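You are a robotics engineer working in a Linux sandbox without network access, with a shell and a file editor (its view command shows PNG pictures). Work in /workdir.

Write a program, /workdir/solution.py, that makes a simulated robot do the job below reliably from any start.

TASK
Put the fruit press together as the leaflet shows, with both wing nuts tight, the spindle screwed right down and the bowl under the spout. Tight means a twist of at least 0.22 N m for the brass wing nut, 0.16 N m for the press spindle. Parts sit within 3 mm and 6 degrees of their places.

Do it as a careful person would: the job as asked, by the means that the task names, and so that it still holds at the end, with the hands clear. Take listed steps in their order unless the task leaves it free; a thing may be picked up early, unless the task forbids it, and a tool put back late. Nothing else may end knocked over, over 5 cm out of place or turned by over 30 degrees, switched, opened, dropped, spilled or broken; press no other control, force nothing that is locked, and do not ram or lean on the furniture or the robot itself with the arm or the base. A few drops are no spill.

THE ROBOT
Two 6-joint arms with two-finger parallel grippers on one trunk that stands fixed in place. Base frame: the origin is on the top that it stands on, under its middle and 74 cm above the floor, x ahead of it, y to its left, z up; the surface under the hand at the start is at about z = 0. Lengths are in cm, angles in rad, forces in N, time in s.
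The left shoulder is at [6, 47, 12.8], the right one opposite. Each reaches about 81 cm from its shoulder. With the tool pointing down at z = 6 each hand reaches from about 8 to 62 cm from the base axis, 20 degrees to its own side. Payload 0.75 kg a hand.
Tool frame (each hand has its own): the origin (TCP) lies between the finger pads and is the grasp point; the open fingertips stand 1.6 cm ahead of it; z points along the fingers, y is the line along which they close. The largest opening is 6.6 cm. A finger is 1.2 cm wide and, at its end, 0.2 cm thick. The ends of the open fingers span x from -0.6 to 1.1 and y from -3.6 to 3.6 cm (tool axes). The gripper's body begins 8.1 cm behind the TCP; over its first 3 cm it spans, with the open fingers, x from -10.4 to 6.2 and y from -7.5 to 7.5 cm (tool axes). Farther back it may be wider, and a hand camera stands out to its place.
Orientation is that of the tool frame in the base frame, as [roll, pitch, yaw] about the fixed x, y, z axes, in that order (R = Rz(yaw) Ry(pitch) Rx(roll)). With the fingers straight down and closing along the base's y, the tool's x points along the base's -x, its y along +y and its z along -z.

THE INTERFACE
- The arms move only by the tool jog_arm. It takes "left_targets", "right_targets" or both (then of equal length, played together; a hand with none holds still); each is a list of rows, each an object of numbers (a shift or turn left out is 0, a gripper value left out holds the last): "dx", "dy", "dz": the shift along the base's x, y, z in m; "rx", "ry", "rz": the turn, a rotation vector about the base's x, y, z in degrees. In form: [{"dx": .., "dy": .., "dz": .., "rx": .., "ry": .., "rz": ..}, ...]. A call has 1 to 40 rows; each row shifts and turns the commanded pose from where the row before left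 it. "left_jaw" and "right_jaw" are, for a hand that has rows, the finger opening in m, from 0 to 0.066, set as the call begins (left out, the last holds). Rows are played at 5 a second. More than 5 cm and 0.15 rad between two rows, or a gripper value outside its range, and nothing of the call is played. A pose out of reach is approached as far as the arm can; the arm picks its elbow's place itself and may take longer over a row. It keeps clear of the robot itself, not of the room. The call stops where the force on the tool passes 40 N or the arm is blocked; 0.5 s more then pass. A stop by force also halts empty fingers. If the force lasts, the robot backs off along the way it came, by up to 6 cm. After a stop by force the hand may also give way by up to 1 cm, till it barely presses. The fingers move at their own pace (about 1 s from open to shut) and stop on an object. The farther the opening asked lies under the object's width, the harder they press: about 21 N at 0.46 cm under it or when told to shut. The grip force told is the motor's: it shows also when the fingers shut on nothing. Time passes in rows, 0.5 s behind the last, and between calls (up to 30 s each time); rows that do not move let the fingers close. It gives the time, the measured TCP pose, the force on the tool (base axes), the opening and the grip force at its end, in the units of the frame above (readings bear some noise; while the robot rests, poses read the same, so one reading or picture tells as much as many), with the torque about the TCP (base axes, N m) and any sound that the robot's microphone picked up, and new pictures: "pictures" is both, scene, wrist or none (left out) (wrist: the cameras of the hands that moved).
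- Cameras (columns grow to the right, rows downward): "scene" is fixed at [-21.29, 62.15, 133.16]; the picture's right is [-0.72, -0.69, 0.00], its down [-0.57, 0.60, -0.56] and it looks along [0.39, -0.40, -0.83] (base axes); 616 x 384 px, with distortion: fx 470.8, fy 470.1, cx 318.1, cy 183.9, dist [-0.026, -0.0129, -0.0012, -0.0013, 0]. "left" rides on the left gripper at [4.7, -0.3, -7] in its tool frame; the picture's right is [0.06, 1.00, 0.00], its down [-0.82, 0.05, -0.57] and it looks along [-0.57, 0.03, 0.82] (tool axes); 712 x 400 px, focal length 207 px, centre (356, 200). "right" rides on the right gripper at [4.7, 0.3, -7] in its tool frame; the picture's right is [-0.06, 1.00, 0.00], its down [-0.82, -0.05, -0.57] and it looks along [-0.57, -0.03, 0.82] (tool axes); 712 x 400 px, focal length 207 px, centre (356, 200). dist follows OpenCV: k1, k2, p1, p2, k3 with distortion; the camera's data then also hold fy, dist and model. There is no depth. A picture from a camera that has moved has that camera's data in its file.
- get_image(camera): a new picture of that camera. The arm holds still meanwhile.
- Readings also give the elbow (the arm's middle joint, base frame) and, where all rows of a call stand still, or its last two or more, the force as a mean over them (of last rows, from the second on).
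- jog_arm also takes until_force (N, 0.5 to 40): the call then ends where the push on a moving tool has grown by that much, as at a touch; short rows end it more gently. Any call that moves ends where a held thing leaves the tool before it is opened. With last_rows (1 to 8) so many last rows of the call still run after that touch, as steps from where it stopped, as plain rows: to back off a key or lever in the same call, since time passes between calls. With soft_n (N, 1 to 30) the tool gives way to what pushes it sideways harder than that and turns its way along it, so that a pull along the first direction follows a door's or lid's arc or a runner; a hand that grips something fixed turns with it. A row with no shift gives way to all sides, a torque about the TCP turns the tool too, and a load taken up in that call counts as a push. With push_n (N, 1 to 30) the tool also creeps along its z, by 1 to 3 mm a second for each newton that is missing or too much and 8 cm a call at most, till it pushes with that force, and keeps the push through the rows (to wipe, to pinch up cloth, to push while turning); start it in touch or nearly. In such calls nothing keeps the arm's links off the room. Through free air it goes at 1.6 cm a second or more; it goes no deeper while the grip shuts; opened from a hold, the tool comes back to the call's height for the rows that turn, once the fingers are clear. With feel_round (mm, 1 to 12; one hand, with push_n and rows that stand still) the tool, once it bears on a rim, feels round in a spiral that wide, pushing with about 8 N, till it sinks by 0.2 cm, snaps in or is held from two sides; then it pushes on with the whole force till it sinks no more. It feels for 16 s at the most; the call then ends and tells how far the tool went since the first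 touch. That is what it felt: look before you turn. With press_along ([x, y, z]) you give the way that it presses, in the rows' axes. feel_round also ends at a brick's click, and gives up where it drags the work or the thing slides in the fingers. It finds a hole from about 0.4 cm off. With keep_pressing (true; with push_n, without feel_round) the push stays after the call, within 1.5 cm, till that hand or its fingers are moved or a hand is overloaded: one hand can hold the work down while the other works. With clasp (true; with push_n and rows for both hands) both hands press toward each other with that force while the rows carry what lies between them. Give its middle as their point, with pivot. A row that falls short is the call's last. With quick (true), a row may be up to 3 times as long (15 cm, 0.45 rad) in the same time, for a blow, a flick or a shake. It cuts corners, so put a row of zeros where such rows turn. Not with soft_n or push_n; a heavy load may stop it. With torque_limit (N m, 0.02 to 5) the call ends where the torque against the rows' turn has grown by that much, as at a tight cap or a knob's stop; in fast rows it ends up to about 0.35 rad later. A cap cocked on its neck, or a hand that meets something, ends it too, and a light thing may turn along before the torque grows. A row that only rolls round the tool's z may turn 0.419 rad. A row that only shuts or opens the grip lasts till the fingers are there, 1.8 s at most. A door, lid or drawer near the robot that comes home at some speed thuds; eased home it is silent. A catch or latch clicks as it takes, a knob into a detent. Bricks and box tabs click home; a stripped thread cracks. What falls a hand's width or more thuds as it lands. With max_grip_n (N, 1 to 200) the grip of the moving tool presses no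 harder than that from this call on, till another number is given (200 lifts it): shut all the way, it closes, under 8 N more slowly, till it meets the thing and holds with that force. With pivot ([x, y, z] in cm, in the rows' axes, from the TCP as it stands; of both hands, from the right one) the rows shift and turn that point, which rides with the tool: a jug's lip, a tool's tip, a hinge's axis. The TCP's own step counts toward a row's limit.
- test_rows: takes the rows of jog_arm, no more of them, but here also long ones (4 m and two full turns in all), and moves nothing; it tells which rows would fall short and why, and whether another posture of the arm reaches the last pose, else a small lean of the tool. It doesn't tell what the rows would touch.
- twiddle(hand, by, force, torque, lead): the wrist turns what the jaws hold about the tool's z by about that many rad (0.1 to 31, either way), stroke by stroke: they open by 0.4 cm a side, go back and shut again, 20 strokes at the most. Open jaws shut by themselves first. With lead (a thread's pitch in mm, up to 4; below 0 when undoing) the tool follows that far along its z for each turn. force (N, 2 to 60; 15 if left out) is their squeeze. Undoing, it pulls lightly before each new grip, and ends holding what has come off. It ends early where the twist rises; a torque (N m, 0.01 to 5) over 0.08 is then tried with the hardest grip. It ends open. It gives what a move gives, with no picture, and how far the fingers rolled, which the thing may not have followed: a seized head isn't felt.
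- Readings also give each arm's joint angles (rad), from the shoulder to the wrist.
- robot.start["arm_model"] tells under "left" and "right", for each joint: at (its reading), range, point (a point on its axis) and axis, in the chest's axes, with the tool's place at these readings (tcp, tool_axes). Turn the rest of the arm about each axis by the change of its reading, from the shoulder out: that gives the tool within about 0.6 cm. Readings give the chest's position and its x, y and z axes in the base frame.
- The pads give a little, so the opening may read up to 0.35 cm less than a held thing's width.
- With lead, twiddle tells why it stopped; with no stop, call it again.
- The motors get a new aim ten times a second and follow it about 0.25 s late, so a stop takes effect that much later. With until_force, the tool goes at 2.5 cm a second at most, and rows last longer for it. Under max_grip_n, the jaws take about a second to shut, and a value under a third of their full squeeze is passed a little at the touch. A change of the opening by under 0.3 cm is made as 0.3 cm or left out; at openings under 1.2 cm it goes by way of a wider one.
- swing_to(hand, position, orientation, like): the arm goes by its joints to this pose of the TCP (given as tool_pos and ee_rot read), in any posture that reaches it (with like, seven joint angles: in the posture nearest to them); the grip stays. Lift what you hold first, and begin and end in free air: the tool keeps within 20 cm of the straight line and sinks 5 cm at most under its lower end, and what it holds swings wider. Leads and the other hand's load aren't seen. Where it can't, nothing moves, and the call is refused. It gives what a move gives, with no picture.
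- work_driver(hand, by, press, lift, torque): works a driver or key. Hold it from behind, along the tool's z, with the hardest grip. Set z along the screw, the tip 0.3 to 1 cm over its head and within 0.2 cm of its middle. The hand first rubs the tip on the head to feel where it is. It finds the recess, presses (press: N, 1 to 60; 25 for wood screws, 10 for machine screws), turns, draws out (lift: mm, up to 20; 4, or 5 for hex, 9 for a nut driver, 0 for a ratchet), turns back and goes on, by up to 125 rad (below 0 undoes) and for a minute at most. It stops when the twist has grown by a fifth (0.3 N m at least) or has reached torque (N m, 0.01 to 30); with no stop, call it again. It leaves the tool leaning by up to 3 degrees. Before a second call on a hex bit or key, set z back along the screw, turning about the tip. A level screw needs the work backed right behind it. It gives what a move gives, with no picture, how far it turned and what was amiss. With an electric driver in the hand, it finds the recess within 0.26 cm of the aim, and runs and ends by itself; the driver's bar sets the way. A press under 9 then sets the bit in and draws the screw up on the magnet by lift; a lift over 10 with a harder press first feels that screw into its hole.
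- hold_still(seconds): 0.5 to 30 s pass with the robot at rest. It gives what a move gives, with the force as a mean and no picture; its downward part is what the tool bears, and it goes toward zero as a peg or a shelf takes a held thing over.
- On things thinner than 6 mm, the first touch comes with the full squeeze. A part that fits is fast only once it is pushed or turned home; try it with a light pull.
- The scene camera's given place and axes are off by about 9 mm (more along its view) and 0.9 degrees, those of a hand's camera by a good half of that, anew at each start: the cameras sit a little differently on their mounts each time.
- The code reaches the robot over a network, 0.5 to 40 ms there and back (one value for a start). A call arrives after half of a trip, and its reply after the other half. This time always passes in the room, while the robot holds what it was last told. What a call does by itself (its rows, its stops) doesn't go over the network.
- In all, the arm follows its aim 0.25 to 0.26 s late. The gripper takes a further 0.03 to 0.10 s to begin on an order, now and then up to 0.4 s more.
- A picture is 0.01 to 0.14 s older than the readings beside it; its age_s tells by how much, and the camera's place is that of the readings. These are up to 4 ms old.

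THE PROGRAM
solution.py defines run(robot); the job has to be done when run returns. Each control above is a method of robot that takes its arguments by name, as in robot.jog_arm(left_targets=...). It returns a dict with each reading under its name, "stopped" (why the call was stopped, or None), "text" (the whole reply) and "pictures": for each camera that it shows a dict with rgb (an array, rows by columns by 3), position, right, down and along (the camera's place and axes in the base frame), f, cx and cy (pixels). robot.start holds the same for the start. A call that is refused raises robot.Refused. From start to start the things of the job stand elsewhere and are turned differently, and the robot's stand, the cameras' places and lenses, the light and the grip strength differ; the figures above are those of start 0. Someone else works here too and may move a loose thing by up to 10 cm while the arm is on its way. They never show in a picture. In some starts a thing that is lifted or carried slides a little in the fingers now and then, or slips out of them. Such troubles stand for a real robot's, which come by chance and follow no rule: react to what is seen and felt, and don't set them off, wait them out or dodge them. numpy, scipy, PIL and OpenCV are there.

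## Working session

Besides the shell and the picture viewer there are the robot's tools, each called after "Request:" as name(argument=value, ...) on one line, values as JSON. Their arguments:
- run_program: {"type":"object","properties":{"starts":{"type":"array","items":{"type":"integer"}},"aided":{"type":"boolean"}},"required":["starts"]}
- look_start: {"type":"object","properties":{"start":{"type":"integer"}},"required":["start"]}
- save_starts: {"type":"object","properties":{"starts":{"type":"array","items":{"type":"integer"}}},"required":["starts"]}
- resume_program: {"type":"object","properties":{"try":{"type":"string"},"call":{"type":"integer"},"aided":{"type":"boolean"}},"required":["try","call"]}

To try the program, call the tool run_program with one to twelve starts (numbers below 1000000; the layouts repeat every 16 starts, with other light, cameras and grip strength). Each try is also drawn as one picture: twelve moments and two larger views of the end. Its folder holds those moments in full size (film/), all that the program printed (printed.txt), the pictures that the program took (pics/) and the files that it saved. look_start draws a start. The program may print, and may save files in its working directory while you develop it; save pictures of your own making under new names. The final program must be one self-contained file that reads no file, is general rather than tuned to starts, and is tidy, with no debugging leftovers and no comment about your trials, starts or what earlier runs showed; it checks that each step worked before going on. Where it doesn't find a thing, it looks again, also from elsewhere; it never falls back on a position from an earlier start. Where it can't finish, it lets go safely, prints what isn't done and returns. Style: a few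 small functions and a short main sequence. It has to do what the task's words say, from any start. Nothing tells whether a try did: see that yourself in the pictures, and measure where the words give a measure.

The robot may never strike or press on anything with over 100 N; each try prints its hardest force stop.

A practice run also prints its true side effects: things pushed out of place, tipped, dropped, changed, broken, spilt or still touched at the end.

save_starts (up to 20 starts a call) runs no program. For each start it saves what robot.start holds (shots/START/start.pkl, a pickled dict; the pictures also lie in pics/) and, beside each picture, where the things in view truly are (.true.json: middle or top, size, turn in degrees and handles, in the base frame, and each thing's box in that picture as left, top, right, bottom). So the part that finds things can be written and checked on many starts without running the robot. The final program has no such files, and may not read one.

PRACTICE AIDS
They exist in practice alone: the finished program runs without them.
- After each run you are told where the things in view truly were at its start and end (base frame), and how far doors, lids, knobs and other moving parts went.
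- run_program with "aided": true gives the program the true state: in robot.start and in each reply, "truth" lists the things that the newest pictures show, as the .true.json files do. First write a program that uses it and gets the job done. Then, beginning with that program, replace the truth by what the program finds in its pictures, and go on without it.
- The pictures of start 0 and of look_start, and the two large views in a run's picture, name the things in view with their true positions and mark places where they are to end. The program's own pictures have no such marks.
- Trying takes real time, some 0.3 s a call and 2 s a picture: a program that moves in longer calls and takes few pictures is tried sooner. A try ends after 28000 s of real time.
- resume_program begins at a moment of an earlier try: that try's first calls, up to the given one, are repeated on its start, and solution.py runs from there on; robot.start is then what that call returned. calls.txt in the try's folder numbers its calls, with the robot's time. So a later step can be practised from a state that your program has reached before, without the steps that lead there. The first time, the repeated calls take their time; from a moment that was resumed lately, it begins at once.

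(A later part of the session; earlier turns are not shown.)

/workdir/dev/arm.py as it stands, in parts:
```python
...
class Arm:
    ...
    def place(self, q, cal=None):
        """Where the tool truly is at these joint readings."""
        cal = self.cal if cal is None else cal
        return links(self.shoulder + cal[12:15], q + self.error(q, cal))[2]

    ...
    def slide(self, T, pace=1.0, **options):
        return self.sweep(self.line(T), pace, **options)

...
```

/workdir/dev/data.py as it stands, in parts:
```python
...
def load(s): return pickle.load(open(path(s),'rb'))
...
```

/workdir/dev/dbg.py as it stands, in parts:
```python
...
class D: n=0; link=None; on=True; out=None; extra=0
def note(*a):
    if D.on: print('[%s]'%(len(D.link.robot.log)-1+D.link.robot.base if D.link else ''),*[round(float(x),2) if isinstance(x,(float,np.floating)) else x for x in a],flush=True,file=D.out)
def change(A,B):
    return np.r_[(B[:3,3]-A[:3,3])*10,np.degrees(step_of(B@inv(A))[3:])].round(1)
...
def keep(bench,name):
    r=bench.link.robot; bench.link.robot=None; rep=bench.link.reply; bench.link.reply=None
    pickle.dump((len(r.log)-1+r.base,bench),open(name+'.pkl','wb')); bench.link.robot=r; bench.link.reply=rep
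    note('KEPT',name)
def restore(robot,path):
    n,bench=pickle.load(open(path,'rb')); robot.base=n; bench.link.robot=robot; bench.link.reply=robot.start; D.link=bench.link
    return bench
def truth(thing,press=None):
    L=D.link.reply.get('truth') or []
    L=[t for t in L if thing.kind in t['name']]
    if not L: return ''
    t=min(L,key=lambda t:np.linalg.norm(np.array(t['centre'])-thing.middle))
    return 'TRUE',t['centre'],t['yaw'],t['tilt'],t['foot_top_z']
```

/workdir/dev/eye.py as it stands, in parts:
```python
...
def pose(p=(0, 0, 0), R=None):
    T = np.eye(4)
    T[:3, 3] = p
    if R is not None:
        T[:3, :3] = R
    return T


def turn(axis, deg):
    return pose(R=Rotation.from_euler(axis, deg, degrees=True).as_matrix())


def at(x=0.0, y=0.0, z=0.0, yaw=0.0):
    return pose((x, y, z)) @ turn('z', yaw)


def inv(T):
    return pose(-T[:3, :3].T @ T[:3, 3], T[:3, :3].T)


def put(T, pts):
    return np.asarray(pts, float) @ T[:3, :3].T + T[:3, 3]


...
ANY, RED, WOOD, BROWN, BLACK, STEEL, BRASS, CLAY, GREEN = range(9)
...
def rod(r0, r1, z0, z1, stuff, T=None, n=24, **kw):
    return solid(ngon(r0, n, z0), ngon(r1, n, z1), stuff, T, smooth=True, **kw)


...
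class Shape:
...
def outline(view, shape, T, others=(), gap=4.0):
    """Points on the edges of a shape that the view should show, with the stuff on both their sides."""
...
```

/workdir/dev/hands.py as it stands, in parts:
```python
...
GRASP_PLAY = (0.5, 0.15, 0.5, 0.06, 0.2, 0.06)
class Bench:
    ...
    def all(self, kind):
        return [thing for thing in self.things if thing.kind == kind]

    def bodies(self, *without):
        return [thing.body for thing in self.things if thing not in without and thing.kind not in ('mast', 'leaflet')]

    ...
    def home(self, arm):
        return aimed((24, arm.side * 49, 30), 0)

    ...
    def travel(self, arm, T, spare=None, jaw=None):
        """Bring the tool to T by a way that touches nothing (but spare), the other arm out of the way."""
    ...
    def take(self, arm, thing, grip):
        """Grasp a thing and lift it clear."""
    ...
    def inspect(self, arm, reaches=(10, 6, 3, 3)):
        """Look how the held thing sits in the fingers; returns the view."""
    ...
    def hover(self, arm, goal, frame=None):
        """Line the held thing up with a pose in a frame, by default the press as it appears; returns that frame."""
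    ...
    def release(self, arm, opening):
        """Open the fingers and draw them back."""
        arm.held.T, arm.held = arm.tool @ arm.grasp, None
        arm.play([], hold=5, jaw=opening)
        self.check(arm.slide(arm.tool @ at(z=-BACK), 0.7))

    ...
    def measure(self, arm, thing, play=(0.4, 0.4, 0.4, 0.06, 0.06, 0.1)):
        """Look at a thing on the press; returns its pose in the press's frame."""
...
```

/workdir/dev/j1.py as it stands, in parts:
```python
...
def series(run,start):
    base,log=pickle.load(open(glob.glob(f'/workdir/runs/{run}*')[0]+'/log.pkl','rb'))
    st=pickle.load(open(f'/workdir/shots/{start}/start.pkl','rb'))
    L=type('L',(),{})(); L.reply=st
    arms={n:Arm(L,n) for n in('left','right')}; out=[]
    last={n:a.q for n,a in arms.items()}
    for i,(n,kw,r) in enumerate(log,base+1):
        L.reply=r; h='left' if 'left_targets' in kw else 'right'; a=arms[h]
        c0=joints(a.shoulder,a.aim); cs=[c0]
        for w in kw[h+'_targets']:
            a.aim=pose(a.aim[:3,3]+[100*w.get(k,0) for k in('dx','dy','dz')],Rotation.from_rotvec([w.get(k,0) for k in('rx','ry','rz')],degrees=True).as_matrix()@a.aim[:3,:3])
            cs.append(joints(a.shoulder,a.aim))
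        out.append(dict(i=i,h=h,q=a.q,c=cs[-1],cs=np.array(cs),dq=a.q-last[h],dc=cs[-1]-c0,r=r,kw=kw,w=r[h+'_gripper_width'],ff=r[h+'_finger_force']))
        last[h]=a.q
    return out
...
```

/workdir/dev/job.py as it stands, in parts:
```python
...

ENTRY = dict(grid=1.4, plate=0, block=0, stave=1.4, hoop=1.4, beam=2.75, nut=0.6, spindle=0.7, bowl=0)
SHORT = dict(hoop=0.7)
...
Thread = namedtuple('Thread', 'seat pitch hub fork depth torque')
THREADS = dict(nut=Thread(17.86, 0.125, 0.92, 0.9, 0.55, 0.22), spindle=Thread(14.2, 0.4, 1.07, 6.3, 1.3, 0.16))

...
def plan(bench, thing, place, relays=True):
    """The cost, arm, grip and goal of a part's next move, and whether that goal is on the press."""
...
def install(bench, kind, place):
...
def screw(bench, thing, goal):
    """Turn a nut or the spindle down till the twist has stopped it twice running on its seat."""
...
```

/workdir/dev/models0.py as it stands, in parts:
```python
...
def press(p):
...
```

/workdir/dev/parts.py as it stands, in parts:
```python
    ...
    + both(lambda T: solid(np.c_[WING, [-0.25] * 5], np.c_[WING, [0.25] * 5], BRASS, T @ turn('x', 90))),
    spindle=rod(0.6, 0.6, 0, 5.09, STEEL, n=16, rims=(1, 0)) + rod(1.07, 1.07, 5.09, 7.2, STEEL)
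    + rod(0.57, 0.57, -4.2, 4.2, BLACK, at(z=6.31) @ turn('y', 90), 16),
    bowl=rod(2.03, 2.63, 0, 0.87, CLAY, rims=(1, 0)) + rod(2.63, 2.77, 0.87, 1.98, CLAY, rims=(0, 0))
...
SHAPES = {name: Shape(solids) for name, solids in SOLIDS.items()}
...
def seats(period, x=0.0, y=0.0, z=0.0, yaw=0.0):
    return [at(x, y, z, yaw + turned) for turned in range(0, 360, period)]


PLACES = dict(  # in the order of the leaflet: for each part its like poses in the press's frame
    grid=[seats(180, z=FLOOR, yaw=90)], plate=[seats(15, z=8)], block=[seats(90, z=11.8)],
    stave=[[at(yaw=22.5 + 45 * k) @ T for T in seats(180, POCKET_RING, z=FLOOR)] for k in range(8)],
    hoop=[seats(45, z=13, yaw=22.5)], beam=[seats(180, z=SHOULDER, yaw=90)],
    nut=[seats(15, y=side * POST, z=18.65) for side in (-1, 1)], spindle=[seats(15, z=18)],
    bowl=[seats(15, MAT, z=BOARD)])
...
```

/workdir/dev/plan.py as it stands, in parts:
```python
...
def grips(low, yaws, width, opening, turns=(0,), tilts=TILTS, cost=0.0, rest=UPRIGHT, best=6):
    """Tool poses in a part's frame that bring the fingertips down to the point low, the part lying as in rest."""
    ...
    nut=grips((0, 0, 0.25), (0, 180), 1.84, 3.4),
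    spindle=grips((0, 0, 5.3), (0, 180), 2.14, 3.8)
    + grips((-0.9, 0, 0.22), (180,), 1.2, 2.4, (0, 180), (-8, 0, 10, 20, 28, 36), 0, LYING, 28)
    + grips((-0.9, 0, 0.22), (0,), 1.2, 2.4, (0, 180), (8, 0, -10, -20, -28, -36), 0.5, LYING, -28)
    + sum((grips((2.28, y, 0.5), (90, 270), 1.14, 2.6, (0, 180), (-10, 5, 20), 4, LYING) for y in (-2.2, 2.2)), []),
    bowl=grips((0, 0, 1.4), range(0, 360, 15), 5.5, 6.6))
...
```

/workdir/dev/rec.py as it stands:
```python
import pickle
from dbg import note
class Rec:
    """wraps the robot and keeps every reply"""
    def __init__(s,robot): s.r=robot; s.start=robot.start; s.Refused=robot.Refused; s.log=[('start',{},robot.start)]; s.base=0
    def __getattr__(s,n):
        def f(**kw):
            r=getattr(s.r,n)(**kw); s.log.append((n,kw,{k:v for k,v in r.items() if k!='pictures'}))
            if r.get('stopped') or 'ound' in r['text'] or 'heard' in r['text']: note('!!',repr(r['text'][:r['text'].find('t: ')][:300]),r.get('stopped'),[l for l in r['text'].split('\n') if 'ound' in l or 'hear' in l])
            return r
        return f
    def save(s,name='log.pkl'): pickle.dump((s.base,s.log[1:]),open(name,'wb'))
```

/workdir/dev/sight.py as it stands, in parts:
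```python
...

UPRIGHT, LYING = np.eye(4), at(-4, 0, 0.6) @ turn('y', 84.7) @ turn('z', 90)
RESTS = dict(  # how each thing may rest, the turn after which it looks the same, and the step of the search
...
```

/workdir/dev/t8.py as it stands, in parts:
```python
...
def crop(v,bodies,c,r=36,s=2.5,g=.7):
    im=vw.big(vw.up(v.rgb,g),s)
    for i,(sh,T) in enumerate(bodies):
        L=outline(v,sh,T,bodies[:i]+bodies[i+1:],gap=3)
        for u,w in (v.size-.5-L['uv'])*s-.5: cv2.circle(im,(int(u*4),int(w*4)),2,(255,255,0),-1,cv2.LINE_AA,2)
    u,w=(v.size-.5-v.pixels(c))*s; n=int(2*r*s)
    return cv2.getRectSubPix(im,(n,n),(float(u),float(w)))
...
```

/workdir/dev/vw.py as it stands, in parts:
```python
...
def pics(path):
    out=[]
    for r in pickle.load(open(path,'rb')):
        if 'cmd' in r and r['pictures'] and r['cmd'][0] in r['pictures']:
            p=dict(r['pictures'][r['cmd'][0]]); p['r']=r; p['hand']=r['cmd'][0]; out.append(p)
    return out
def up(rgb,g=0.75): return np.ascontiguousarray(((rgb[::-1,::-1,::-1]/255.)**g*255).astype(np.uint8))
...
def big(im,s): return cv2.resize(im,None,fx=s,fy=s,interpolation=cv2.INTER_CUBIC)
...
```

View /workdir/v/a.png

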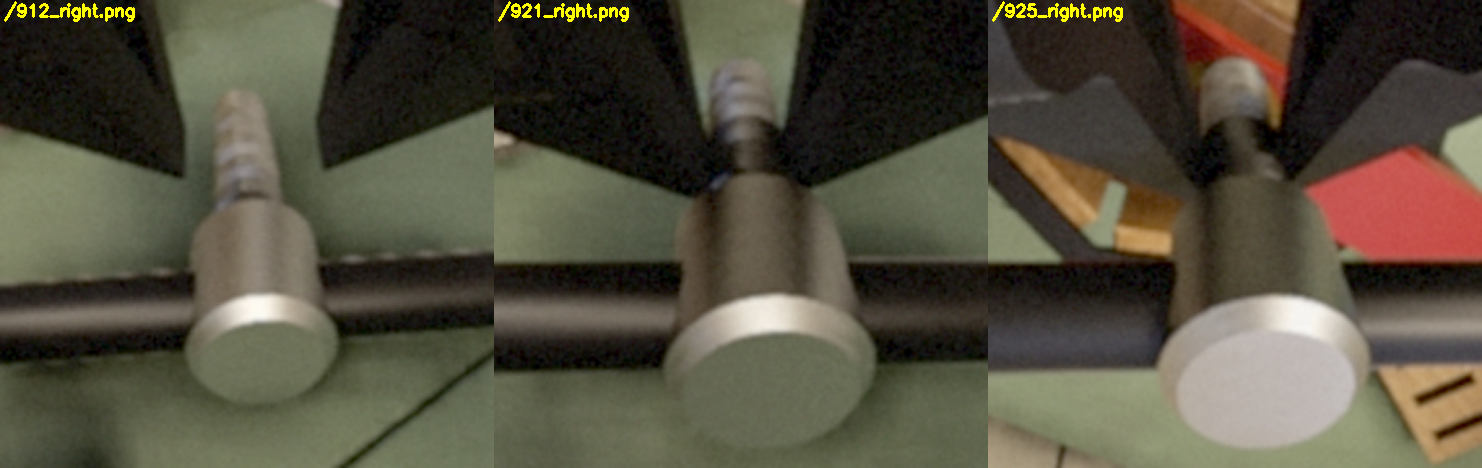

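```bash
cd /workdir/dev; cat > old.py <<'E'
"""views of an earlier run, rebuilt from its pictures, its log and a kept bench"""
import sys,pickle,glob,json
from job import *
D.on=False
class Old:
    def __init__(s,run,bench):
        s.dir=glob.glob(f'/workdir/runs/{run}*')[0]; s.base,s.log=pickle.load(open(s.dir+'/log.pkl','rb'))
        s.b=pickle.load(open(bench if '/' in bench else s.dir+'/'+bench+'.pkl','rb'))[1]
        fs=sorted([f for f in glob.glob(s.dir+'/pics/*.png') if not f.split('/')[-1].startswith('000')],key=lambda f:int(f.split('/')[-1].split('_')[0]))
        calls=[i for i,(n,kw,r) in enumerate(s.log,s.base+1) if kw.get('pictures')]
        # a call with several chunks shows a picture for each
        s.pic=dict(zip(calls[::-1],fs[::-1]))
    def reply(s,i): return s.log[i-s.base-1][2]
    def view(s,i):
        f=s.pic[i]; h=f[:-4].split('_')[-1]; p=json.load(open(f[:-4]+'.json')); p['rgb']=cv2.imread(f)[:,:,::-1]
        r=dict(s.reply(i)); r['pictures']={h:p}; s.b.link.reply=r
        return s.b.arms[h=='right'].view()
def draw(v,bodies,others=(),s=1.5,crop=None):
    import vw
    im=vw.big(vw.up(np.clip(v.rgb,0,255),.6),s)
    for i,(sh,T) in enumerate(bodies):
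        L=outline(v,sh,T,bodies[:i]+bodies[i+1:]+list(others),gap=4)
        for u,w in (v.size-.5-L['uv'])*s-.5: cv2.circle(im,(int(u*4),int(w*4)),4,((255,255,0),(0,255,255),(255,0,255))[i%3],-1,cv2.LINE_AA,2)
    return im if crop is None else im[int(crop[1]*s):int(crop[3]*s),int(crop[0]*s):int(crop[2]*s)]
E
cat > s1.py <<'E'
from old import *
import vw
o=Old('021','nut1t'); print(json.load(open(o.pic[845][:-4]+'.json')).keys())
for i in (843,845,847,852,854,856,859,862): print(i,[t for t in o.reply(i).get('truth',[]) if 'spindle' in t['name']])
def make(rt=.7,z0=5.0,zh=6.25,rh=.6,ct=.0):
    s=rod(rt,rt,ct,z0,STEEL,n=16,rims=(1,0))+rod(1.1,1.1,z0,7,STEEL)+rod(1.1,.9,7,7.2,STEEL,rims=(0,1))+rod(rh,rh,-4.2,4.2,BLACK,at(z=zh)@turn('y',90),16)
    return Shape(s)
sp=o.b.all('spindle')[0]; V={i:o.view(i) for i in (845,847,856,859,862,869,947)}
arm=o.b.arms[1]
def trueT(i):
    t=[t for t in o.reply(i)['truth'] if 'spindle' in t['name']][0]; return t
for z0 in (4.9,5.0,5.1,5.2):
  for zh in (6.1,6.2,6.3,6.4):
    sh=make(z0=z0,zh=zh); T,s=fit([V[845],V[847]],sh,sp.T,(1,1,.2,.1,.1,.2),reaches=(10,6,3,3,3))
    G=inv(arm.place(V[856].q))@at(z=1.5)@T; out=[]
    for i in (856,859,862):
        tool=arm.place(V[i].q); H,u=fit([V[i]],sh,tool@G,GRASP_PLAY,(),tool@pose(PAD),(16,10,6,3,3)); G=inv(tool)@H; out.append((round(u,2),round(np.degrees(np.arccos(H[2,2])),1)))
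    print(z0,zh,round(s,3),'tilt %.1f'%np.degrees(np.arccos(T[2,2])),put(T,(0,0,3.6)),out)
E
python s1.py 2>&1 | sed 's/np.float64//g' | cut -c1-220
```

```text
dict_keys(['position', 'right', 'down', 'along', 'f', 'cx', 'cy', 'age_s'])
843 [{'name': 'press spindle', 'centre': [37.6, -50.0, 1.1], 'size': [8.4, 2.2, 7.2], 'yaw': -117.0, 'tilt': 90, 'foot_top_z': [0.0, 2.2]}]
845 [{'name': 'press spindle', 'centre': [37.6, -50.0, 1.1], 'size': [8.4, 2.2, 7.2], 'yaw': -117.0, 'tilt': 90, 'foot_top_z': [0.0, 2.2]}]
847 [{'name': 'press spindle', 'centre': [37.6, -50.0, 1.1], 'size': [8.4, 2.2, 7.2], 'yaw': -117.0, 'tilt': 90, 'foot_top_z': [0.0, 2.2]}]
852 [{'name': 'press spindle', 'centre': [37.6, -50.0, 1.1], 'size': [8.4, 2.2, 7.2], 'yaw': -117.0, 'tilt': 90, 'foot_top_z': [0.0, 2.2]}]
854 [{'name': 'press spindle', 'centre': [37.5, -50.1, 1.1], 'size': [8.4, 2.2, 7.2], 'yaw': -118.0, 'tilt': 90, 'foot_top_z': [-0.2, 2.4]}]
856 [{'name': 'press spindle', 'centre': [37.5, -49.7, 2.6], 'size': [8.4, 2.2, 7.2], 'yaw': -117.0, 'tilt': 90, 'foot_top_z': [1.2, 4.0]}]
859 [{'name': 'press spindle', 'centre': [30.3, 5.1, 22.4], 'size': [8.4, 2.2, 7.2], 'yaw': 121.0, 'tilt': 6, 'foot_top_z': [18.7, 26.1]}]
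862 [{'name': 'press spindle', 'centre': [30.8, 5.0, 22.6], 'size': [8.4, 2.2, 7.2], 'yaw': 119.0, 'tilt': 5, 'foot_top_z': [18.9, 26.3]}]
4.9 6.1 0.589 tilt 87.8 [ 38.26 -49.78   0.89] [((0.52), (87.2)), ((0.49), (3.9)), ((0.5), (2.5))]
4.9 6.2 0.617 tilt 88.6 [ 38.32 -49.81   0.88] [((0.58), (89.6)), ((0.57), (5.3)), ((0.57), (3.7))]
4.9 6.3 0.579 tilt 88.9 [ 38.35 -49.83   0.88] [((0.5), (92.8)), ((0.45), (5.6)), ((0.47), (3.9))]
4.9 6.4 0.515 tilt 88.8 [ 38.37 -49.86   0.82] [((0.47), (97.2)), ((0.41), (5.4)), ((0.43), (3.5))]
5.0 6.1 0.581 tilt 88.2 [ 38.26 -49.77   0.93] [((0.51), (87.1)), ((0.48), (5.1)), ((0.5), (3.5))]
5.0 6.2 0.614 tilt 88.9 [ 38.32 -49.81   0.91] [((0.58), (89.7)), ((0.57), (5.5)), ((0.57), (3.8))]
5.0 6.3 0.576 tilt 89.2 [ 38.35 -49.83   0.91] [((0.51), (93.0)), ((0.46), (5.9)), ((0.47), (4.3))]
5.0 6.4 0.492 tilt 93.3 [ 38.47 -49.89   1.07] [((0.48), (97.0)), ((0.41), (5.6)), ((0.41), (3.8))]
5.1 6.1 0.549 tilt 88.1 [ 38.26 -49.77   0.92] [((0.5), (87.0)), ((0.47), (3.8)), ((0.49), (2.5))]
5.1 6.2 0.591 tilt 88.9 [ 38.32 -49.81   0.91] [((0.56), (89.7)), ((0.56), (5.5)), ((0.55), (3.8))]
5.1 6.3 0.559 tilt 89.4 [ 38.35 -49.83   0.94] [((0.51), (93.1)), ((0.47), (8.8)), ((0.48), (7.1))]
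5.1 6.4 0.512 tilt 95.0 [ 38.5  -49.9    1.16] [((0.48), (97.0)), ((0.4), (5.7)), ((0.41), (3.5))]
5.2 6.1 0.532 tilt 87.8 [ 38.26 -49.78   0.89] [((0.5), (86.9)), ((0.47), (3.8)), ((0.49), (2.5))]
5.2 6.2 0.565 tilt 88.7 [ 38.32 -49.81   0.89] [((0.56), (89.7)), ((0.55), (5.4)), ((0.55), (3.7))]
5.2 6.3 0.533 tilt 89.2 [ 38.35 -49.83   0.91] [((0.49), (93.2)), ((0.45), (9.1)), ((0.45), (7.0))]
5.2 6.4 0.512 tilt 96.1 [ 38.5  -49.89   1.23] [((0.5), (97.1)), ((0.42), (12.6)), ((0.4), (10.1))]
```

```bash
cd /workdir/dev; python - <<'E'
s=open('parts.py').read()
s=s.replace('''    spindle=rod(0.6, 0.6, 0, 5.09, STEEL, n=16, rims=(1, 0)) + rod(1.07, 1.07, 5.09, 7.2, STEEL)
    + rod(0.57, 0.57, -4.2, 4.2, BLACK, at(z=6.31) @ turn('y', 90), 16),''','''    spindle=rod(0.7, 0.7, 0, 4.95, STEEL, n=16, rims=(1, 0)) + rod(1.1, 1.1, 4.95, 7, STEEL)
    + rod(1.1, 0.9, 7, 7.2, STEEL, rims=(0, 1)) + rod(0.6, 0.6, -4.2, 4.2, BLACK, at(z=6.2) @ turn('y', 90), 16),''')
s=s.replace("spindle=[seats(15, z=18)]","spindle=[seats(15, z=18.3)]")
open('parts.py','w').write(s)
s=open('sight.py').read()
s=s.replace("at(-4, 0, 0.6) @ turn('y', 84.7) @ turn('z', 90)","at(-4, 0, 1.1) @ turn('y', 90) @ turn('z', 90)")
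open('sight.py','w').write(s)
s=open('plan.py').read()
s=s.replace("grips((0, 0, 5.3), (0, 180), 2.14, 3.8)","grips((0, 0, 5.1), (0, 180), 2.2, 3.8)").replace("(-0.9, 0, 0.22), (180,), 1.2, 2.4","(-0.9, 0, 0.3), (180,), 1.4, 2.6").replace("(-0.9, 0, 0.22), (0,), 1.2, 2.4","(-0.9, 0, 0.3), (0,), 1.4, 2.6").replace("(2.28, y, 0.5), (90, 270), 1.14, 2.6","(2.2, y, 0.4), (90, 270), 1.2, 2.6")
open('plan.py','w').write(s)
s=open('job.py').read()
s=s.replace("spindle=0.7, bowl","spindle=0.45, bowl").replace("Thread(14.2, 0.4, 1.07, 6.3, 1.3, 0.16)","Thread(14.2, 0.4, 1.1, 6.2, 1.1, 0.16)")
open('job.py','w').write(s)
s=open('dbg.py').read()
s=s.replace("bench.link.reply=robot.start; D.link=bench.link\n","bench.link.reply=robot.start; D.link=bench.link\n    from parts import SHAPES\n    for t in bench.things: t.shape=SHAPES[t.kind]\n")
open('dbg.py','w').write(s)
E
cat > exp.py <<'E'
from job import *
from rec import Rec
import traceback
def run(robot):
    robot=Rec(robot); D.out=open('notes.txt','w')
    b=restore(robot,'/workdir/runs/021_start13/nut1t.pkl')
    try:
        t=b.all('spindle')[0]; ax=t.T[:3,2]; t.T=at(*put(t.T,(0,0,4))[:2],0,np.degrees(np.arctan2(ax[1],ax[0])))@LYING
        cost,arm,grip,goal,last=plan(b,t,PLACES['spindle'][0])
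        b.take(arm,t,grip)
        b.travel(arm,b.press.T@at(z=1.5)@goal@inv(arm.grasp))
        seen=b.hover(arm,at(z=1.0)@goal); seen=b.hover(arm,at(z=.8)@goal); keep(b,'hover')
        T=seen@goal
        def tell(tag): note(tag,change(T,arm.tool@arm.grasp),arm.force,b.link.reply['right_ft_torque'],truth(t))
        for h in (.3,0,-.3,-.6,-.9):
            arm.slide(at(z=h)@T@inv(arm.grasp),.3); tell('down'); b.inspect(arm)
        keep(b,'down')
        for yaw in (-15,-30):
            arm.slide(arm.tool@arm.grasp@at(yaw=-15)@inv(arm.grasp),.5); tell('turn'); b.inspect(arm)
        for k in range(3):
            arm.slide(at(z=.3)@arm.tool,.3); tell('up'); b.inspect(arm)
    except Exception: traceback.print_exc(file=D.out); note(b.link.reply['text'][:300])
    robot.save()
E
```

```text
(no output)
```

Request:
resume_program(try="021_start13", call=842, aided=true)

```text
start 13: the program ran to its end; ended at 1710 s after 50 calls; force stops 0; side effects: press screw is still touched; picture: runs/022_start13/film.png
truly, at the start (base frame, cm): press stave middle [42.1, 40.6, 4.6], turned -119.0 degrees; press stave middle [40.1, 37.1, 4.6], turned -119.0 degrees; press stave middle [38.1, 33.6, 4.6], turned -119.0 degrees; press stave middle [36.2, 30.1, 4.6], turned -119.0 degrees; press stave middle [47.8, 37.4, 4.6], turned -119.0 degrees; press stave middle [45.9, 33.9, 4.6], turned -119.0 degrees; press stave middle [43.9, 30.4, 4.6], turned -119.0 degrees; press stave middle [41.9, 26.9, 4.6], turned -119.0 degrees; press hoop middle [47.6, 56.7, 0.9], turned 171.0 degrees; drain grid middle [25.0, 58.7, 0.8], turned 137.0 degrees; pressing plate middle [54.5, 10.4, 1.9], turned 13.0 degrees; packing block middle [10.8, -23.3,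 1.2], turned 42.0 degrees; cross beam middle [39.7, -24.5, 1.1], turned -87.0 degrees; cider bowl middle [7.6, -8.6, 1.7], turned -169.0 degrees; brass wing nut middle [17.8, -27.7, 1.1], turned -72.0 degrees; brass wing nut middle [21.0, -51.7, 1.1], turned -162.0 degrees
truly, at the end (base frame, cm): press stave middle [33.5, -1.3, 10.4], turned 112.0 degrees; press stave middle [24.8, 2.4, 10.4], turned -157.0 degrees; press stave middle [28.4, 11.3, 10.4], turned -66.0 degrees; press stave middle [37.3, 7.6, 10.4], turned -157.0 degrees; press stave middle [28.4, -1.2, 10.4], turned -112.0 degrees; press stave middle [33.6, 11.3, 10.4], turned -113.0 degrees; press stave middle [24.7, 7.6, 10.4], turned 158.0 degrees; press stave middle [37.3, 2.4, 10.4], turned 158.0 degrees; press hoop middle [31.2, 5.1, 13.9], turned 158.0 degrees; pressing plate middle [31.0, 5.0, 9.9], turned 16.0 degrees; packing block middle [31.0, 5.0, 13.0], turned 1.0 degrees; cross beam middle [30.9, 5.0, 17.6], turned 90.0 degrees; cider bowl middle [7.6, -8.6, 1.7], turned -169.0 degrees; brass wing nut middle [31.0, -6.8, 19.0], turned 174.0 degrees; brass wing nut middle [31.0, 16.8, 18.9], turned -161.0 degrees; press spindle middle [30.9, 5.0, 21.8], turned 94.0 degrees
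```

```bash
cd /workdir; cut -c1-190 runs/022*/notes.txt | head -60
```

```text
[842] travel left [1.2, 3.1] 16
[843] travel right [3.1] 9
[845] spot spindle 0.61 [ 0.9  2.7 -2.9  0.7  1.1  2.1]
[847] spot spindle 0.63 [-0.2 -0.1 -2.5  0.4  1.  -0.2]
[853] at grasp 0.06 [ 0.5 -0.1 -0.3  0.4 -0.1 -0.2] [0.7 0.6 1.9]
[855] width 1.3
[857] held 0.59 [ 0.1  0.8 -0.3  1.1  0.2 -1.1] ('TRUE', [37.3, -49.9, 2.6], -117.0, 89, [1.3, 3.8])
[857] travel right [1.4, 3.1, 1.1] 48
[860] held 0.6 [ 0.1 -0.   0.   0.   0.2  0.1] ('TRUE', [30.8, 5.0, 22.4], 120.0, 2, [18.7, 26.0])
[860] press 0.42 [ 1.8 -0.2  2.9  0.2  0.1  0. ]
[865] hover 0.76 0.07 [ 0.2 -0.6 -0.5 -0.1 -0.2  0.1]
[866] held 0.62 [-0.1 -0.  -0.1  0.2 -0.2 -0. ] ('TRUE', [31.0, 4.9, 23.1], 120.0, 0, [19.5, 26.7])
[866] press 0.42 [ 1.5 -0.5  1.7  0.2  0.3  0. ]
[866] hover 0.09 0.04 [-0.  -0.3  0.9 -0.1 -0.2  0.3]
[867] held 0.62 [-0. -0.  0. -0.  0.  0.] ('TRUE', [31.0, 4.9, 23.1], 120.0, 0, [19.5, 26.7])
[867] press 0.43 [ 1.5 -0.6  1.9  0.2  0.2  0. ]
[872] hover 0.3 0.11 [-0.1 -0.7 -2.6 -0.2 -0.1 -0.3]
[872] KEPT hover
[873] down [ 0.2  0.   5.2 -0.1 -0.1 -0.2] [ 0.6 -0.7 -0.3] [-0.03, -0.01, -0.02] ('TRUE', [31.0, 5.0, 22.5], 120.0, 1, [18.9, 26.1])
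[874] held 0.62 [-0.   0.  -0.1  0.  -0.1 -0. ] ('TRUE', [31.0, 5.0, 22.5], 120.0, 1, [18.9, 26.1])
[875] down [-0.2  0.6  0.3  0.   0.1  0.1] [0.1 0.6 0.3] [-0.03, 0.04, -0.01] ('TRUE', [31.0, 5.0, 22.0], 120.0, 1, [18.4, 25.7])
[876] held 0.61 [-0.   0.   0.1  0.1  0.   0.3] ('TRUE', [31.0, 5.0, 22.0], 120.0, 1, [18.3, 25.6])
[877] down [-0.8  1.  -1.   0.4 -0.1  0.1] [-0.6  0.5  2.9] [-0.12, 0.13, -0.05] ('TRUE', [30.9, 5.0, 21.9], 120.0, 0, [18.3, 25.5])
[878] held 0.59 [-0.  -0.   0.  -0.3  0.4 -0.3] ('TRUE', [30.9, 5.0, 21.9], 120.0, 0, [18.3, 25.5])
[879] down [-0.5  1.1 -1.2  0.2 -0.8  0. ] [-4.8 -3.7  8. ] [0.02, -0.01, -0.16] ('TRUE', [30.9, 5.1, 21.9], 120.0, 0, [18.3, 25.5])
[880] held 0.6 [ 0.  -0.   0.  -0.  -0.1  0.1] ('TRUE', [30.9, 5.1, 21.9], 120.0, 0, [18.3, 25.5])
[881] down [-0.5  1.2 -1.1  0.5 -0.6  0.2] [-4.2 -3.8 10.3] [-0.08, -0.17, -0.11] ('TRUE', [30.9, 5.1, 21.9], 120.0, 0, [18.3, 25.5])
[882] held 0.61 [ 0.   0.  -0.1 -0.3 -0.3 -0.2] ('TRUE', [30.9, 5.1, 21.9], 120.0, 0, [18.3, 25.5])
[882] KEPT down
[883] turn [ -0.1   0.8  -1.6   0.1  -0.6 -14.3] [-2.7 -6.2  7.1] [-0.08, -0.13, 0.05] ('TRUE', [30.9, 5.0, 21.8], 108.0, 0, [18.2, 25.4])
[884] held 0.58 [ 0.1  0.  -0.1  1.6 -0.  -0.9] ('TRUE', [30.9, 5.0, 21.8], 108.0, 0, [18.2, 25.4])
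[885] turn [ -0.1   0.4  -1.3   0.1  -0.6 -26.9] [-0.4 -5.3  7.6] [-0.15, -0.07, 0.05] ('TRUE', [30.9, 5.0, 21.8], 95.0, 0, [18.2, 25.4])
[886] held 0.56 [ 0.1 -0.  -0.   1.5  0.1 -0.7] ('TRUE', [30.9, 5.0, 21.8], 94.0, 0, [18.2, 25.4])
[887] up [ -0.2   0.5  -1.3   0.2  -0.4 -25.6] [0.6 1.7 5. ] [-0.16, -0.24, -0.06] ('TRUE', [30.9, 5.0, 21.8], 94.0, 0, [18.2, 25.4])
[888] held 0.55 [ 0.   0.   0.  -0.   0.3 -0.1] ('TRUE', [30.9, 5.0, 21.8], 94.0, 0, [18.2, 25.4])
[889] up [ -0.4   0.5  -1.2  -0.   -0.1 -25.6] [ 1.2 -1.5  1.5] [-0.08, -0.21, 0.01] ('TRUE', [30.9, 5.0, 21.8], 94.0, 0, [18.2, 25.4])
[890] held 0.54 [ 0.  -0.   0.   0.1  0.6  0. ] ('TRUE', [30.9, 5.0, 21.8], 94.0, 0, [18.2, 25.4])
[891] up [ -0.5   0.5  -1.3  -0.    0.1 -25.5] [ 1.6 -4.  -2.8] [-0.06, -0.17, 0.07] ('TRUE', [30.9, 5.0, 21.8], 94.0, 0, [18.2, 25.4])
[892] held 0.53 [-0.   0.   0.   0.   0.7 -0. ] ('TRUE', [30.9, 5.0, 21.8], 94.0, 0, [18.2, 25.4])
```

```bash
cd /workdir/dev; cat > exp.py <<'E'
from job import *
from rec import Rec
import traceback
def run(robot):
    robot=Rec(robot); D.out=open('notes.txt','w')
    b=restore(robot,'/workdir/runs/022_start13/down.pkl')
    try:
        t=b.all('spindle')[0]; arm=b.arms[1]; T=arm.tool@arm.grasp
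        def tell(tag): note(tag,change(T,arm.tool@arm.grasp),arm.force,b.link.reply['right_ft_torque'],truth(t))
        for yaw in (0,-10,-30):
            arm.slide(T@at(yaw=yaw,z=-.1)@inv(arm.grasp),.5); tell('turn')
            arm.slide(at(z=1.2)@arm.tool,.4); tell('up')
            arm.slide(at(z=.8)@arm.tool,.4); tell('up')
            if (arm.tool@arm.grasp-T)[2,3]<.3: break
            arm.slide(T@at(yaw=yaw,z=-.3)@inv(arm.grasp),.3); tell('down')
        arm.slide(at(z=-.8)@arm.tool,.4); tell('relax')
        b.release(arm,2.6); b.measure(arm,t); t.placed=True; keep(b,'spindle')
        screw(b,t,PLACES['spindle'][0][0]); keep(b,'spindlet')
        install(b,'bowl',PLACES['bowl'][0])
        for a in b.arms: b.travel(a,b.home(a))
    except Exception: traceback.print_exc(file=D.out); note(b.link.reply['text'][:300])
    robot.save()
E
```

```text
(no output)
```

Request:
resume_program(try="022_start13", call=882, aided=true)

```text
start 13: the program ran to its end; ended at 2107 s after 178 calls; force stops 0; side effects: none; picture: runs/023_start13/film.png
truly, at the start (base frame, cm): press stave middle [42.1, 40.6, 4.6], turned -119.0 degrees; press stave middle [40.1, 37.1, 4.6], turned -119.0 degrees; press stave middle [38.1, 33.6, 4.6], turned -119.0 degrees; press stave middle [36.2, 30.1, 4.6], turned -119.0 degrees; press stave middle [47.8, 37.4, 4.6], turned -119.0 degrees; press stave middle [45.9, 33.9, 4.6], turned -119.0 degrees; press stave middle [43.9, 30.4, 4.6], turned -119.0 degrees; press stave middle [41.9, 26.9, 4.6], turned -119.0 degrees; press hoop middle [47.6, 56.7, 0.9], turned 171.0 degrees; drain grid middle [25.0, 58.7, 0.8], turned 137.0 degrees; pressing plate middle [54.5, 10.4, 1.9], turned 13.0 degrees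; packing block middle [10.8, -23.3, 1.2], turned 42.0 degrees; cross beam middle [39.7, -24.5, 1.1], turned -87.0 degrees; cider bowl middle [7.6, -8.6, 1.7], turned -169.0 degrees; brass wing nut middle [17.8, -27.7, 1.1], turned -72.0 degrees; brass wing nut middle [21.0, -51.7, 1.1], turned -162.0 degrees
truly, at the end (base frame, cm): press stave middle [33.5, -1.3, 10.4], turned 112.0 degrees; press stave middle [24.8, 2.4, 10.4], turned -157.0 degrees; press stave middle [28.4, 11.3, 10.4], turned -66.0 degrees; press stave middle [28.4, -1.2, 10.4], turned -112.0 degrees; press stave middle [33.6, 11.3, 10.4], turned -113.0 degrees; press stave middle [24.7, 7.6, 10.4], turned 158.0 degrees; press stave middle [37.3, 2.4, 10.4], turned 158.0 degrees; press hoop middle [31.2, 5.1, 13.9], turned 158.0 degrees; drain grid middle [31.0, 5.1, 7.2], turned 90.0 degrees; pressing plate middle [31.0, 5.0, 9.9], turned 16.0 degrees; packing block middle [31.0, 5.0, 13.0], turned 1.0 degrees; cross beam middle [30.9, 5.0, 17.6], turned 90.0 degrees; cider bowl middle [18.3, 4.8, 3.1], turned -31.0 degrees; brass wing nut middle [31.0, 16.8, 18.9], turned -161.0 degrees; press spindle middle [30.9, 5.0, 17.9], turned 99.0 degrees; screw holder middle [31.5, -41.5, 1.5], turned -90.0 degrees
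```

```bash
cd /workdir; grep -v "\] press\|\] fork" runs/023*/notes.txt | cut -c1-170 | awk 'NR<24 || /KEPT|!!/{print; if(/!!/)f=1; next} f{print}' | head -70
```

```text
[883] turn [0. 0. 0. 0. 0. 0.] [-4.  -3.5 11.4] [-0.07, -0.2, -0.1] ('TRUE', [30.9, 5.1, 21.9], 120.0, 0, [18.3, 25.5])
[884] up [-0.5 -0.3 -0.2 -0.7  1.   0.6] [ 1.8  2.7 -2.5] [0.03, -0.16, 0.04] ('TRUE', [30.9, 5.0, 21.9], 120.0, 0, [18.3, 25.5])
[885] up [-1.1 -0.8  1.1 -1.   1.5  0.3] [-0.1  1.3 -3.9] [0.14, 0.01, 0.08] ('TRUE', [30.9, 5.0, 22.0], 120.0, 0, [18.4, 25.6])
[886] relax [-0.7 -0.5  0.1 -0.7  1.3  0.2] [-2.   0.9  3.2] [-0.05, 0.07, 0.04] ('TRUE', [30.9, 5.0, 21.9], 120.0, 0, [18.2, 25.5])
[889] measure spindle 0.6 [ 0.   -0.03 18.23] 120.11 0.63 ('TRUE', [30.9, 5.0, 21.9], 120.0, 0, [18.3, 25.5])
[889] KEPT spindle
[889] travel right [0.2, 2.1, 3.1] 42
[891] travel left [3.1, 0.5] 23
[893] measure spindle 0.59 [ 0.09  0.03 18.21] 119.97 0.45 ('TRUE', [30.9, 5.0, 21.9], 120.0, 0, [18.3, 25.5])
[901] turned 116.18 [-1.4  0.5 -1. ] [ 3.1 -4.1  2.8] [0.1, 0.02, 0.1] 2.6
[905] measure spindle 0.58 [-0.12  0.09 17.99] -11.31 0.65 ('TRUE', [30.9, 5.0, 21.6], -11.0, 0, [18.0, 25.2])
[912] turned 165.19 [0.8 1.9 1.4] [ 3.1 -4.8  2.4] [0.1, 0.0, 0.09] 2.55
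[916] measure spindle 0.57 [-0.14  0.16 17.62] 175.05 0.78 ('TRUE', [30.9, 5.0, 21.2], 175.0, 0, [17.6, 24.8])
[923] turned 171.8 [0.6 2.  1.6] [ 2.1 -4.5  2.5] [0.09, 0.0, 0.09] 2.57
[927] measure spindle 0.56 [-0.07  0.02 17.16] -3.87 0.56 ('TRUE', [30.9, 5.0, 20.8], -4.0, 0, [17.2, 24.4])
[933] turned 172.77 [ 0.7  1.7 -1.2] [ 2.2 -3.1  1.1] [0.0, -0.02, 0.13] 2.52
[937] measure spindle 0.57 [-0.11  0.04 16.78] 173.57 0.77 ('TRUE', [30.9, 5.0, 20.4], 174.0, 0, [16.8, 24.0])
[943] turned 170.38 [-0. -0. -0.] [ 2.7 -3.9  2.3] [0.06, 0.02, 0.12] 2.48
[947] measure spindle 0.57 [-0.14  0.01 16.37] -12.94 0.82 ('TRUE', [30.9, 5.0, 20.0], -13.0, 0, [16.4, 23.6])
[954] turned 164.27 [ 5.  -1.8 -6.9] [ 4.  -4.7  1.8] [0.06, 0.02, 0.08] 2.5
[958] measure spindle 0.36 [-0.13 -0.01 16.02] -179.75 0.5 ('TRUE', [30.9, 5.0, 19.6], 165.0, 0, [16.0, 23.2])
[965] turned 176.88 [ 3.9 -2.8 -6.7] [ 2.3 -2.9  1.6] [0.04, 0.0, 0.05] 2.51
[969] measure spindle 0.38 [-0.13  0.02 15.69] 4.18 0.42 ('TRUE', [30.9, 5.0, 19.2], -18.0, 0, [15.6, 22.8])
[1004] !! '' stopped in row 18 (left hand): the torque grew by the amount asked; the commanded pose is now the measured one []
[1004] turned 68.02 [-1.7 -1.8  4.2] [-0.3 -0.5  2.5] [-0.08, 0.0, 0.26] 2.61
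[1008] measure spindle 0.59 [-0.09  0.18 14.12] 99.33 0.29 ('TRUE', [30.9, 5.0, 17.9], 99.0, 0, [14.3, 21.5])
[1015] !! '' stopped in row 9 (left hand): the torque grew by the amount asked; the commanded pose is now the measured one []
[1015] turned 0 [ 1.3  0.3 -0.9] [-1.7  0.7  0.2] [-0.14, -0.02, 0.61] 2.65
[1019] measure spindle 0.59 [-0.1   0.21 14.14] 99.44 0.35 ('TRUE', [30.9, 5.0, 17.9], 99.0, 0, [14.3, 21.5])
[1019] KEPT spindlet
[1019] PLAN bowl 5.22 left 5.5 [-0.39 -0.11 -0.91] [-12.78   0.     1.32] True
[1019] travel left [1.9, 2.1, 2.1, 2.1] 45
[1022] spot bowl 0.63 [ 1.   0.6  1.3  0.3  0.4 -1.9]
[1024] spot bowl 0.6 [-0.6 -0.1  0.6  0.4  0.2 -0.7]
[1030] at grasp 0.08 [-0.8  0.  -0.1  0.   0.  -0.1] [0.1 0.5 1.2]
[1032] width 5.51
[1034] held 0.58 [-1.4 -0.2  1.9 -0.4 -1.2 -0.2] ('TRUE', [7.6, -8.6, 2.1], -169.0, 0, [0.4, 3.7])
[1034] travel left [0.3, -0.6] 84
[1038] held 0.54 [ 1.2 -0.3 -2.1 -0.8  1.4 -1.3] ('TRUE', [15.1, 4.9, 3.9], -29.0, 2, [2.1, 5.7])
[1043] hover 0.63 0.05 [-0.3 -0.4  0.1 -0.1  0.3  0.2]
[1044] held 0.55 [-0.1  0.1  0.1 -0.3 -0.1 -0.8] ('TRUE', [15.5, 4.9, 3.5], -29.0, 0, [1.8, 5.2])
[1046] hover 0.04 0.03 [ 0.2  0.1 -0.   0.3  0.2  0.3]
[1047] held 0.54 [-0.1  0.   0.1 -0.3 -0.1 -0.6] ('TRUE', [15.6, 4.9, 3.5], -30.0, 0, [1.8, 5.1])
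[1052] hover 2.77 0.02 [-0.1 -0.2 -0.1  0.  -0.1 -0. ]
[1053] held 0.5 [ 0.3 -0.  -0.2  0.3  0.3  0.5] ('TRUE', [18.3, 4.9, 3.2], -31.0, 0, [1.6, 4.9])
[1054] hover 0.03 0.03 [-0.2  0.2  0.   0.3 -0.2 -0. ]
[1055] lower -0.15 [ 0.3 -1.2  1.4  0.1 -0.2 -0.2] [-0.3, 0.5, 9.2]
[1058] measure bowl 0.57 [-12.77  -0.11   1.5 ] 134.24 0.58 ('TRUE', [18.3, 4.8, 3.1], -31.0, 0, [1.4, 4.7])
[1058] travel left [0.4, 3.1] 39
[1059] travel right [3.1] 1
```

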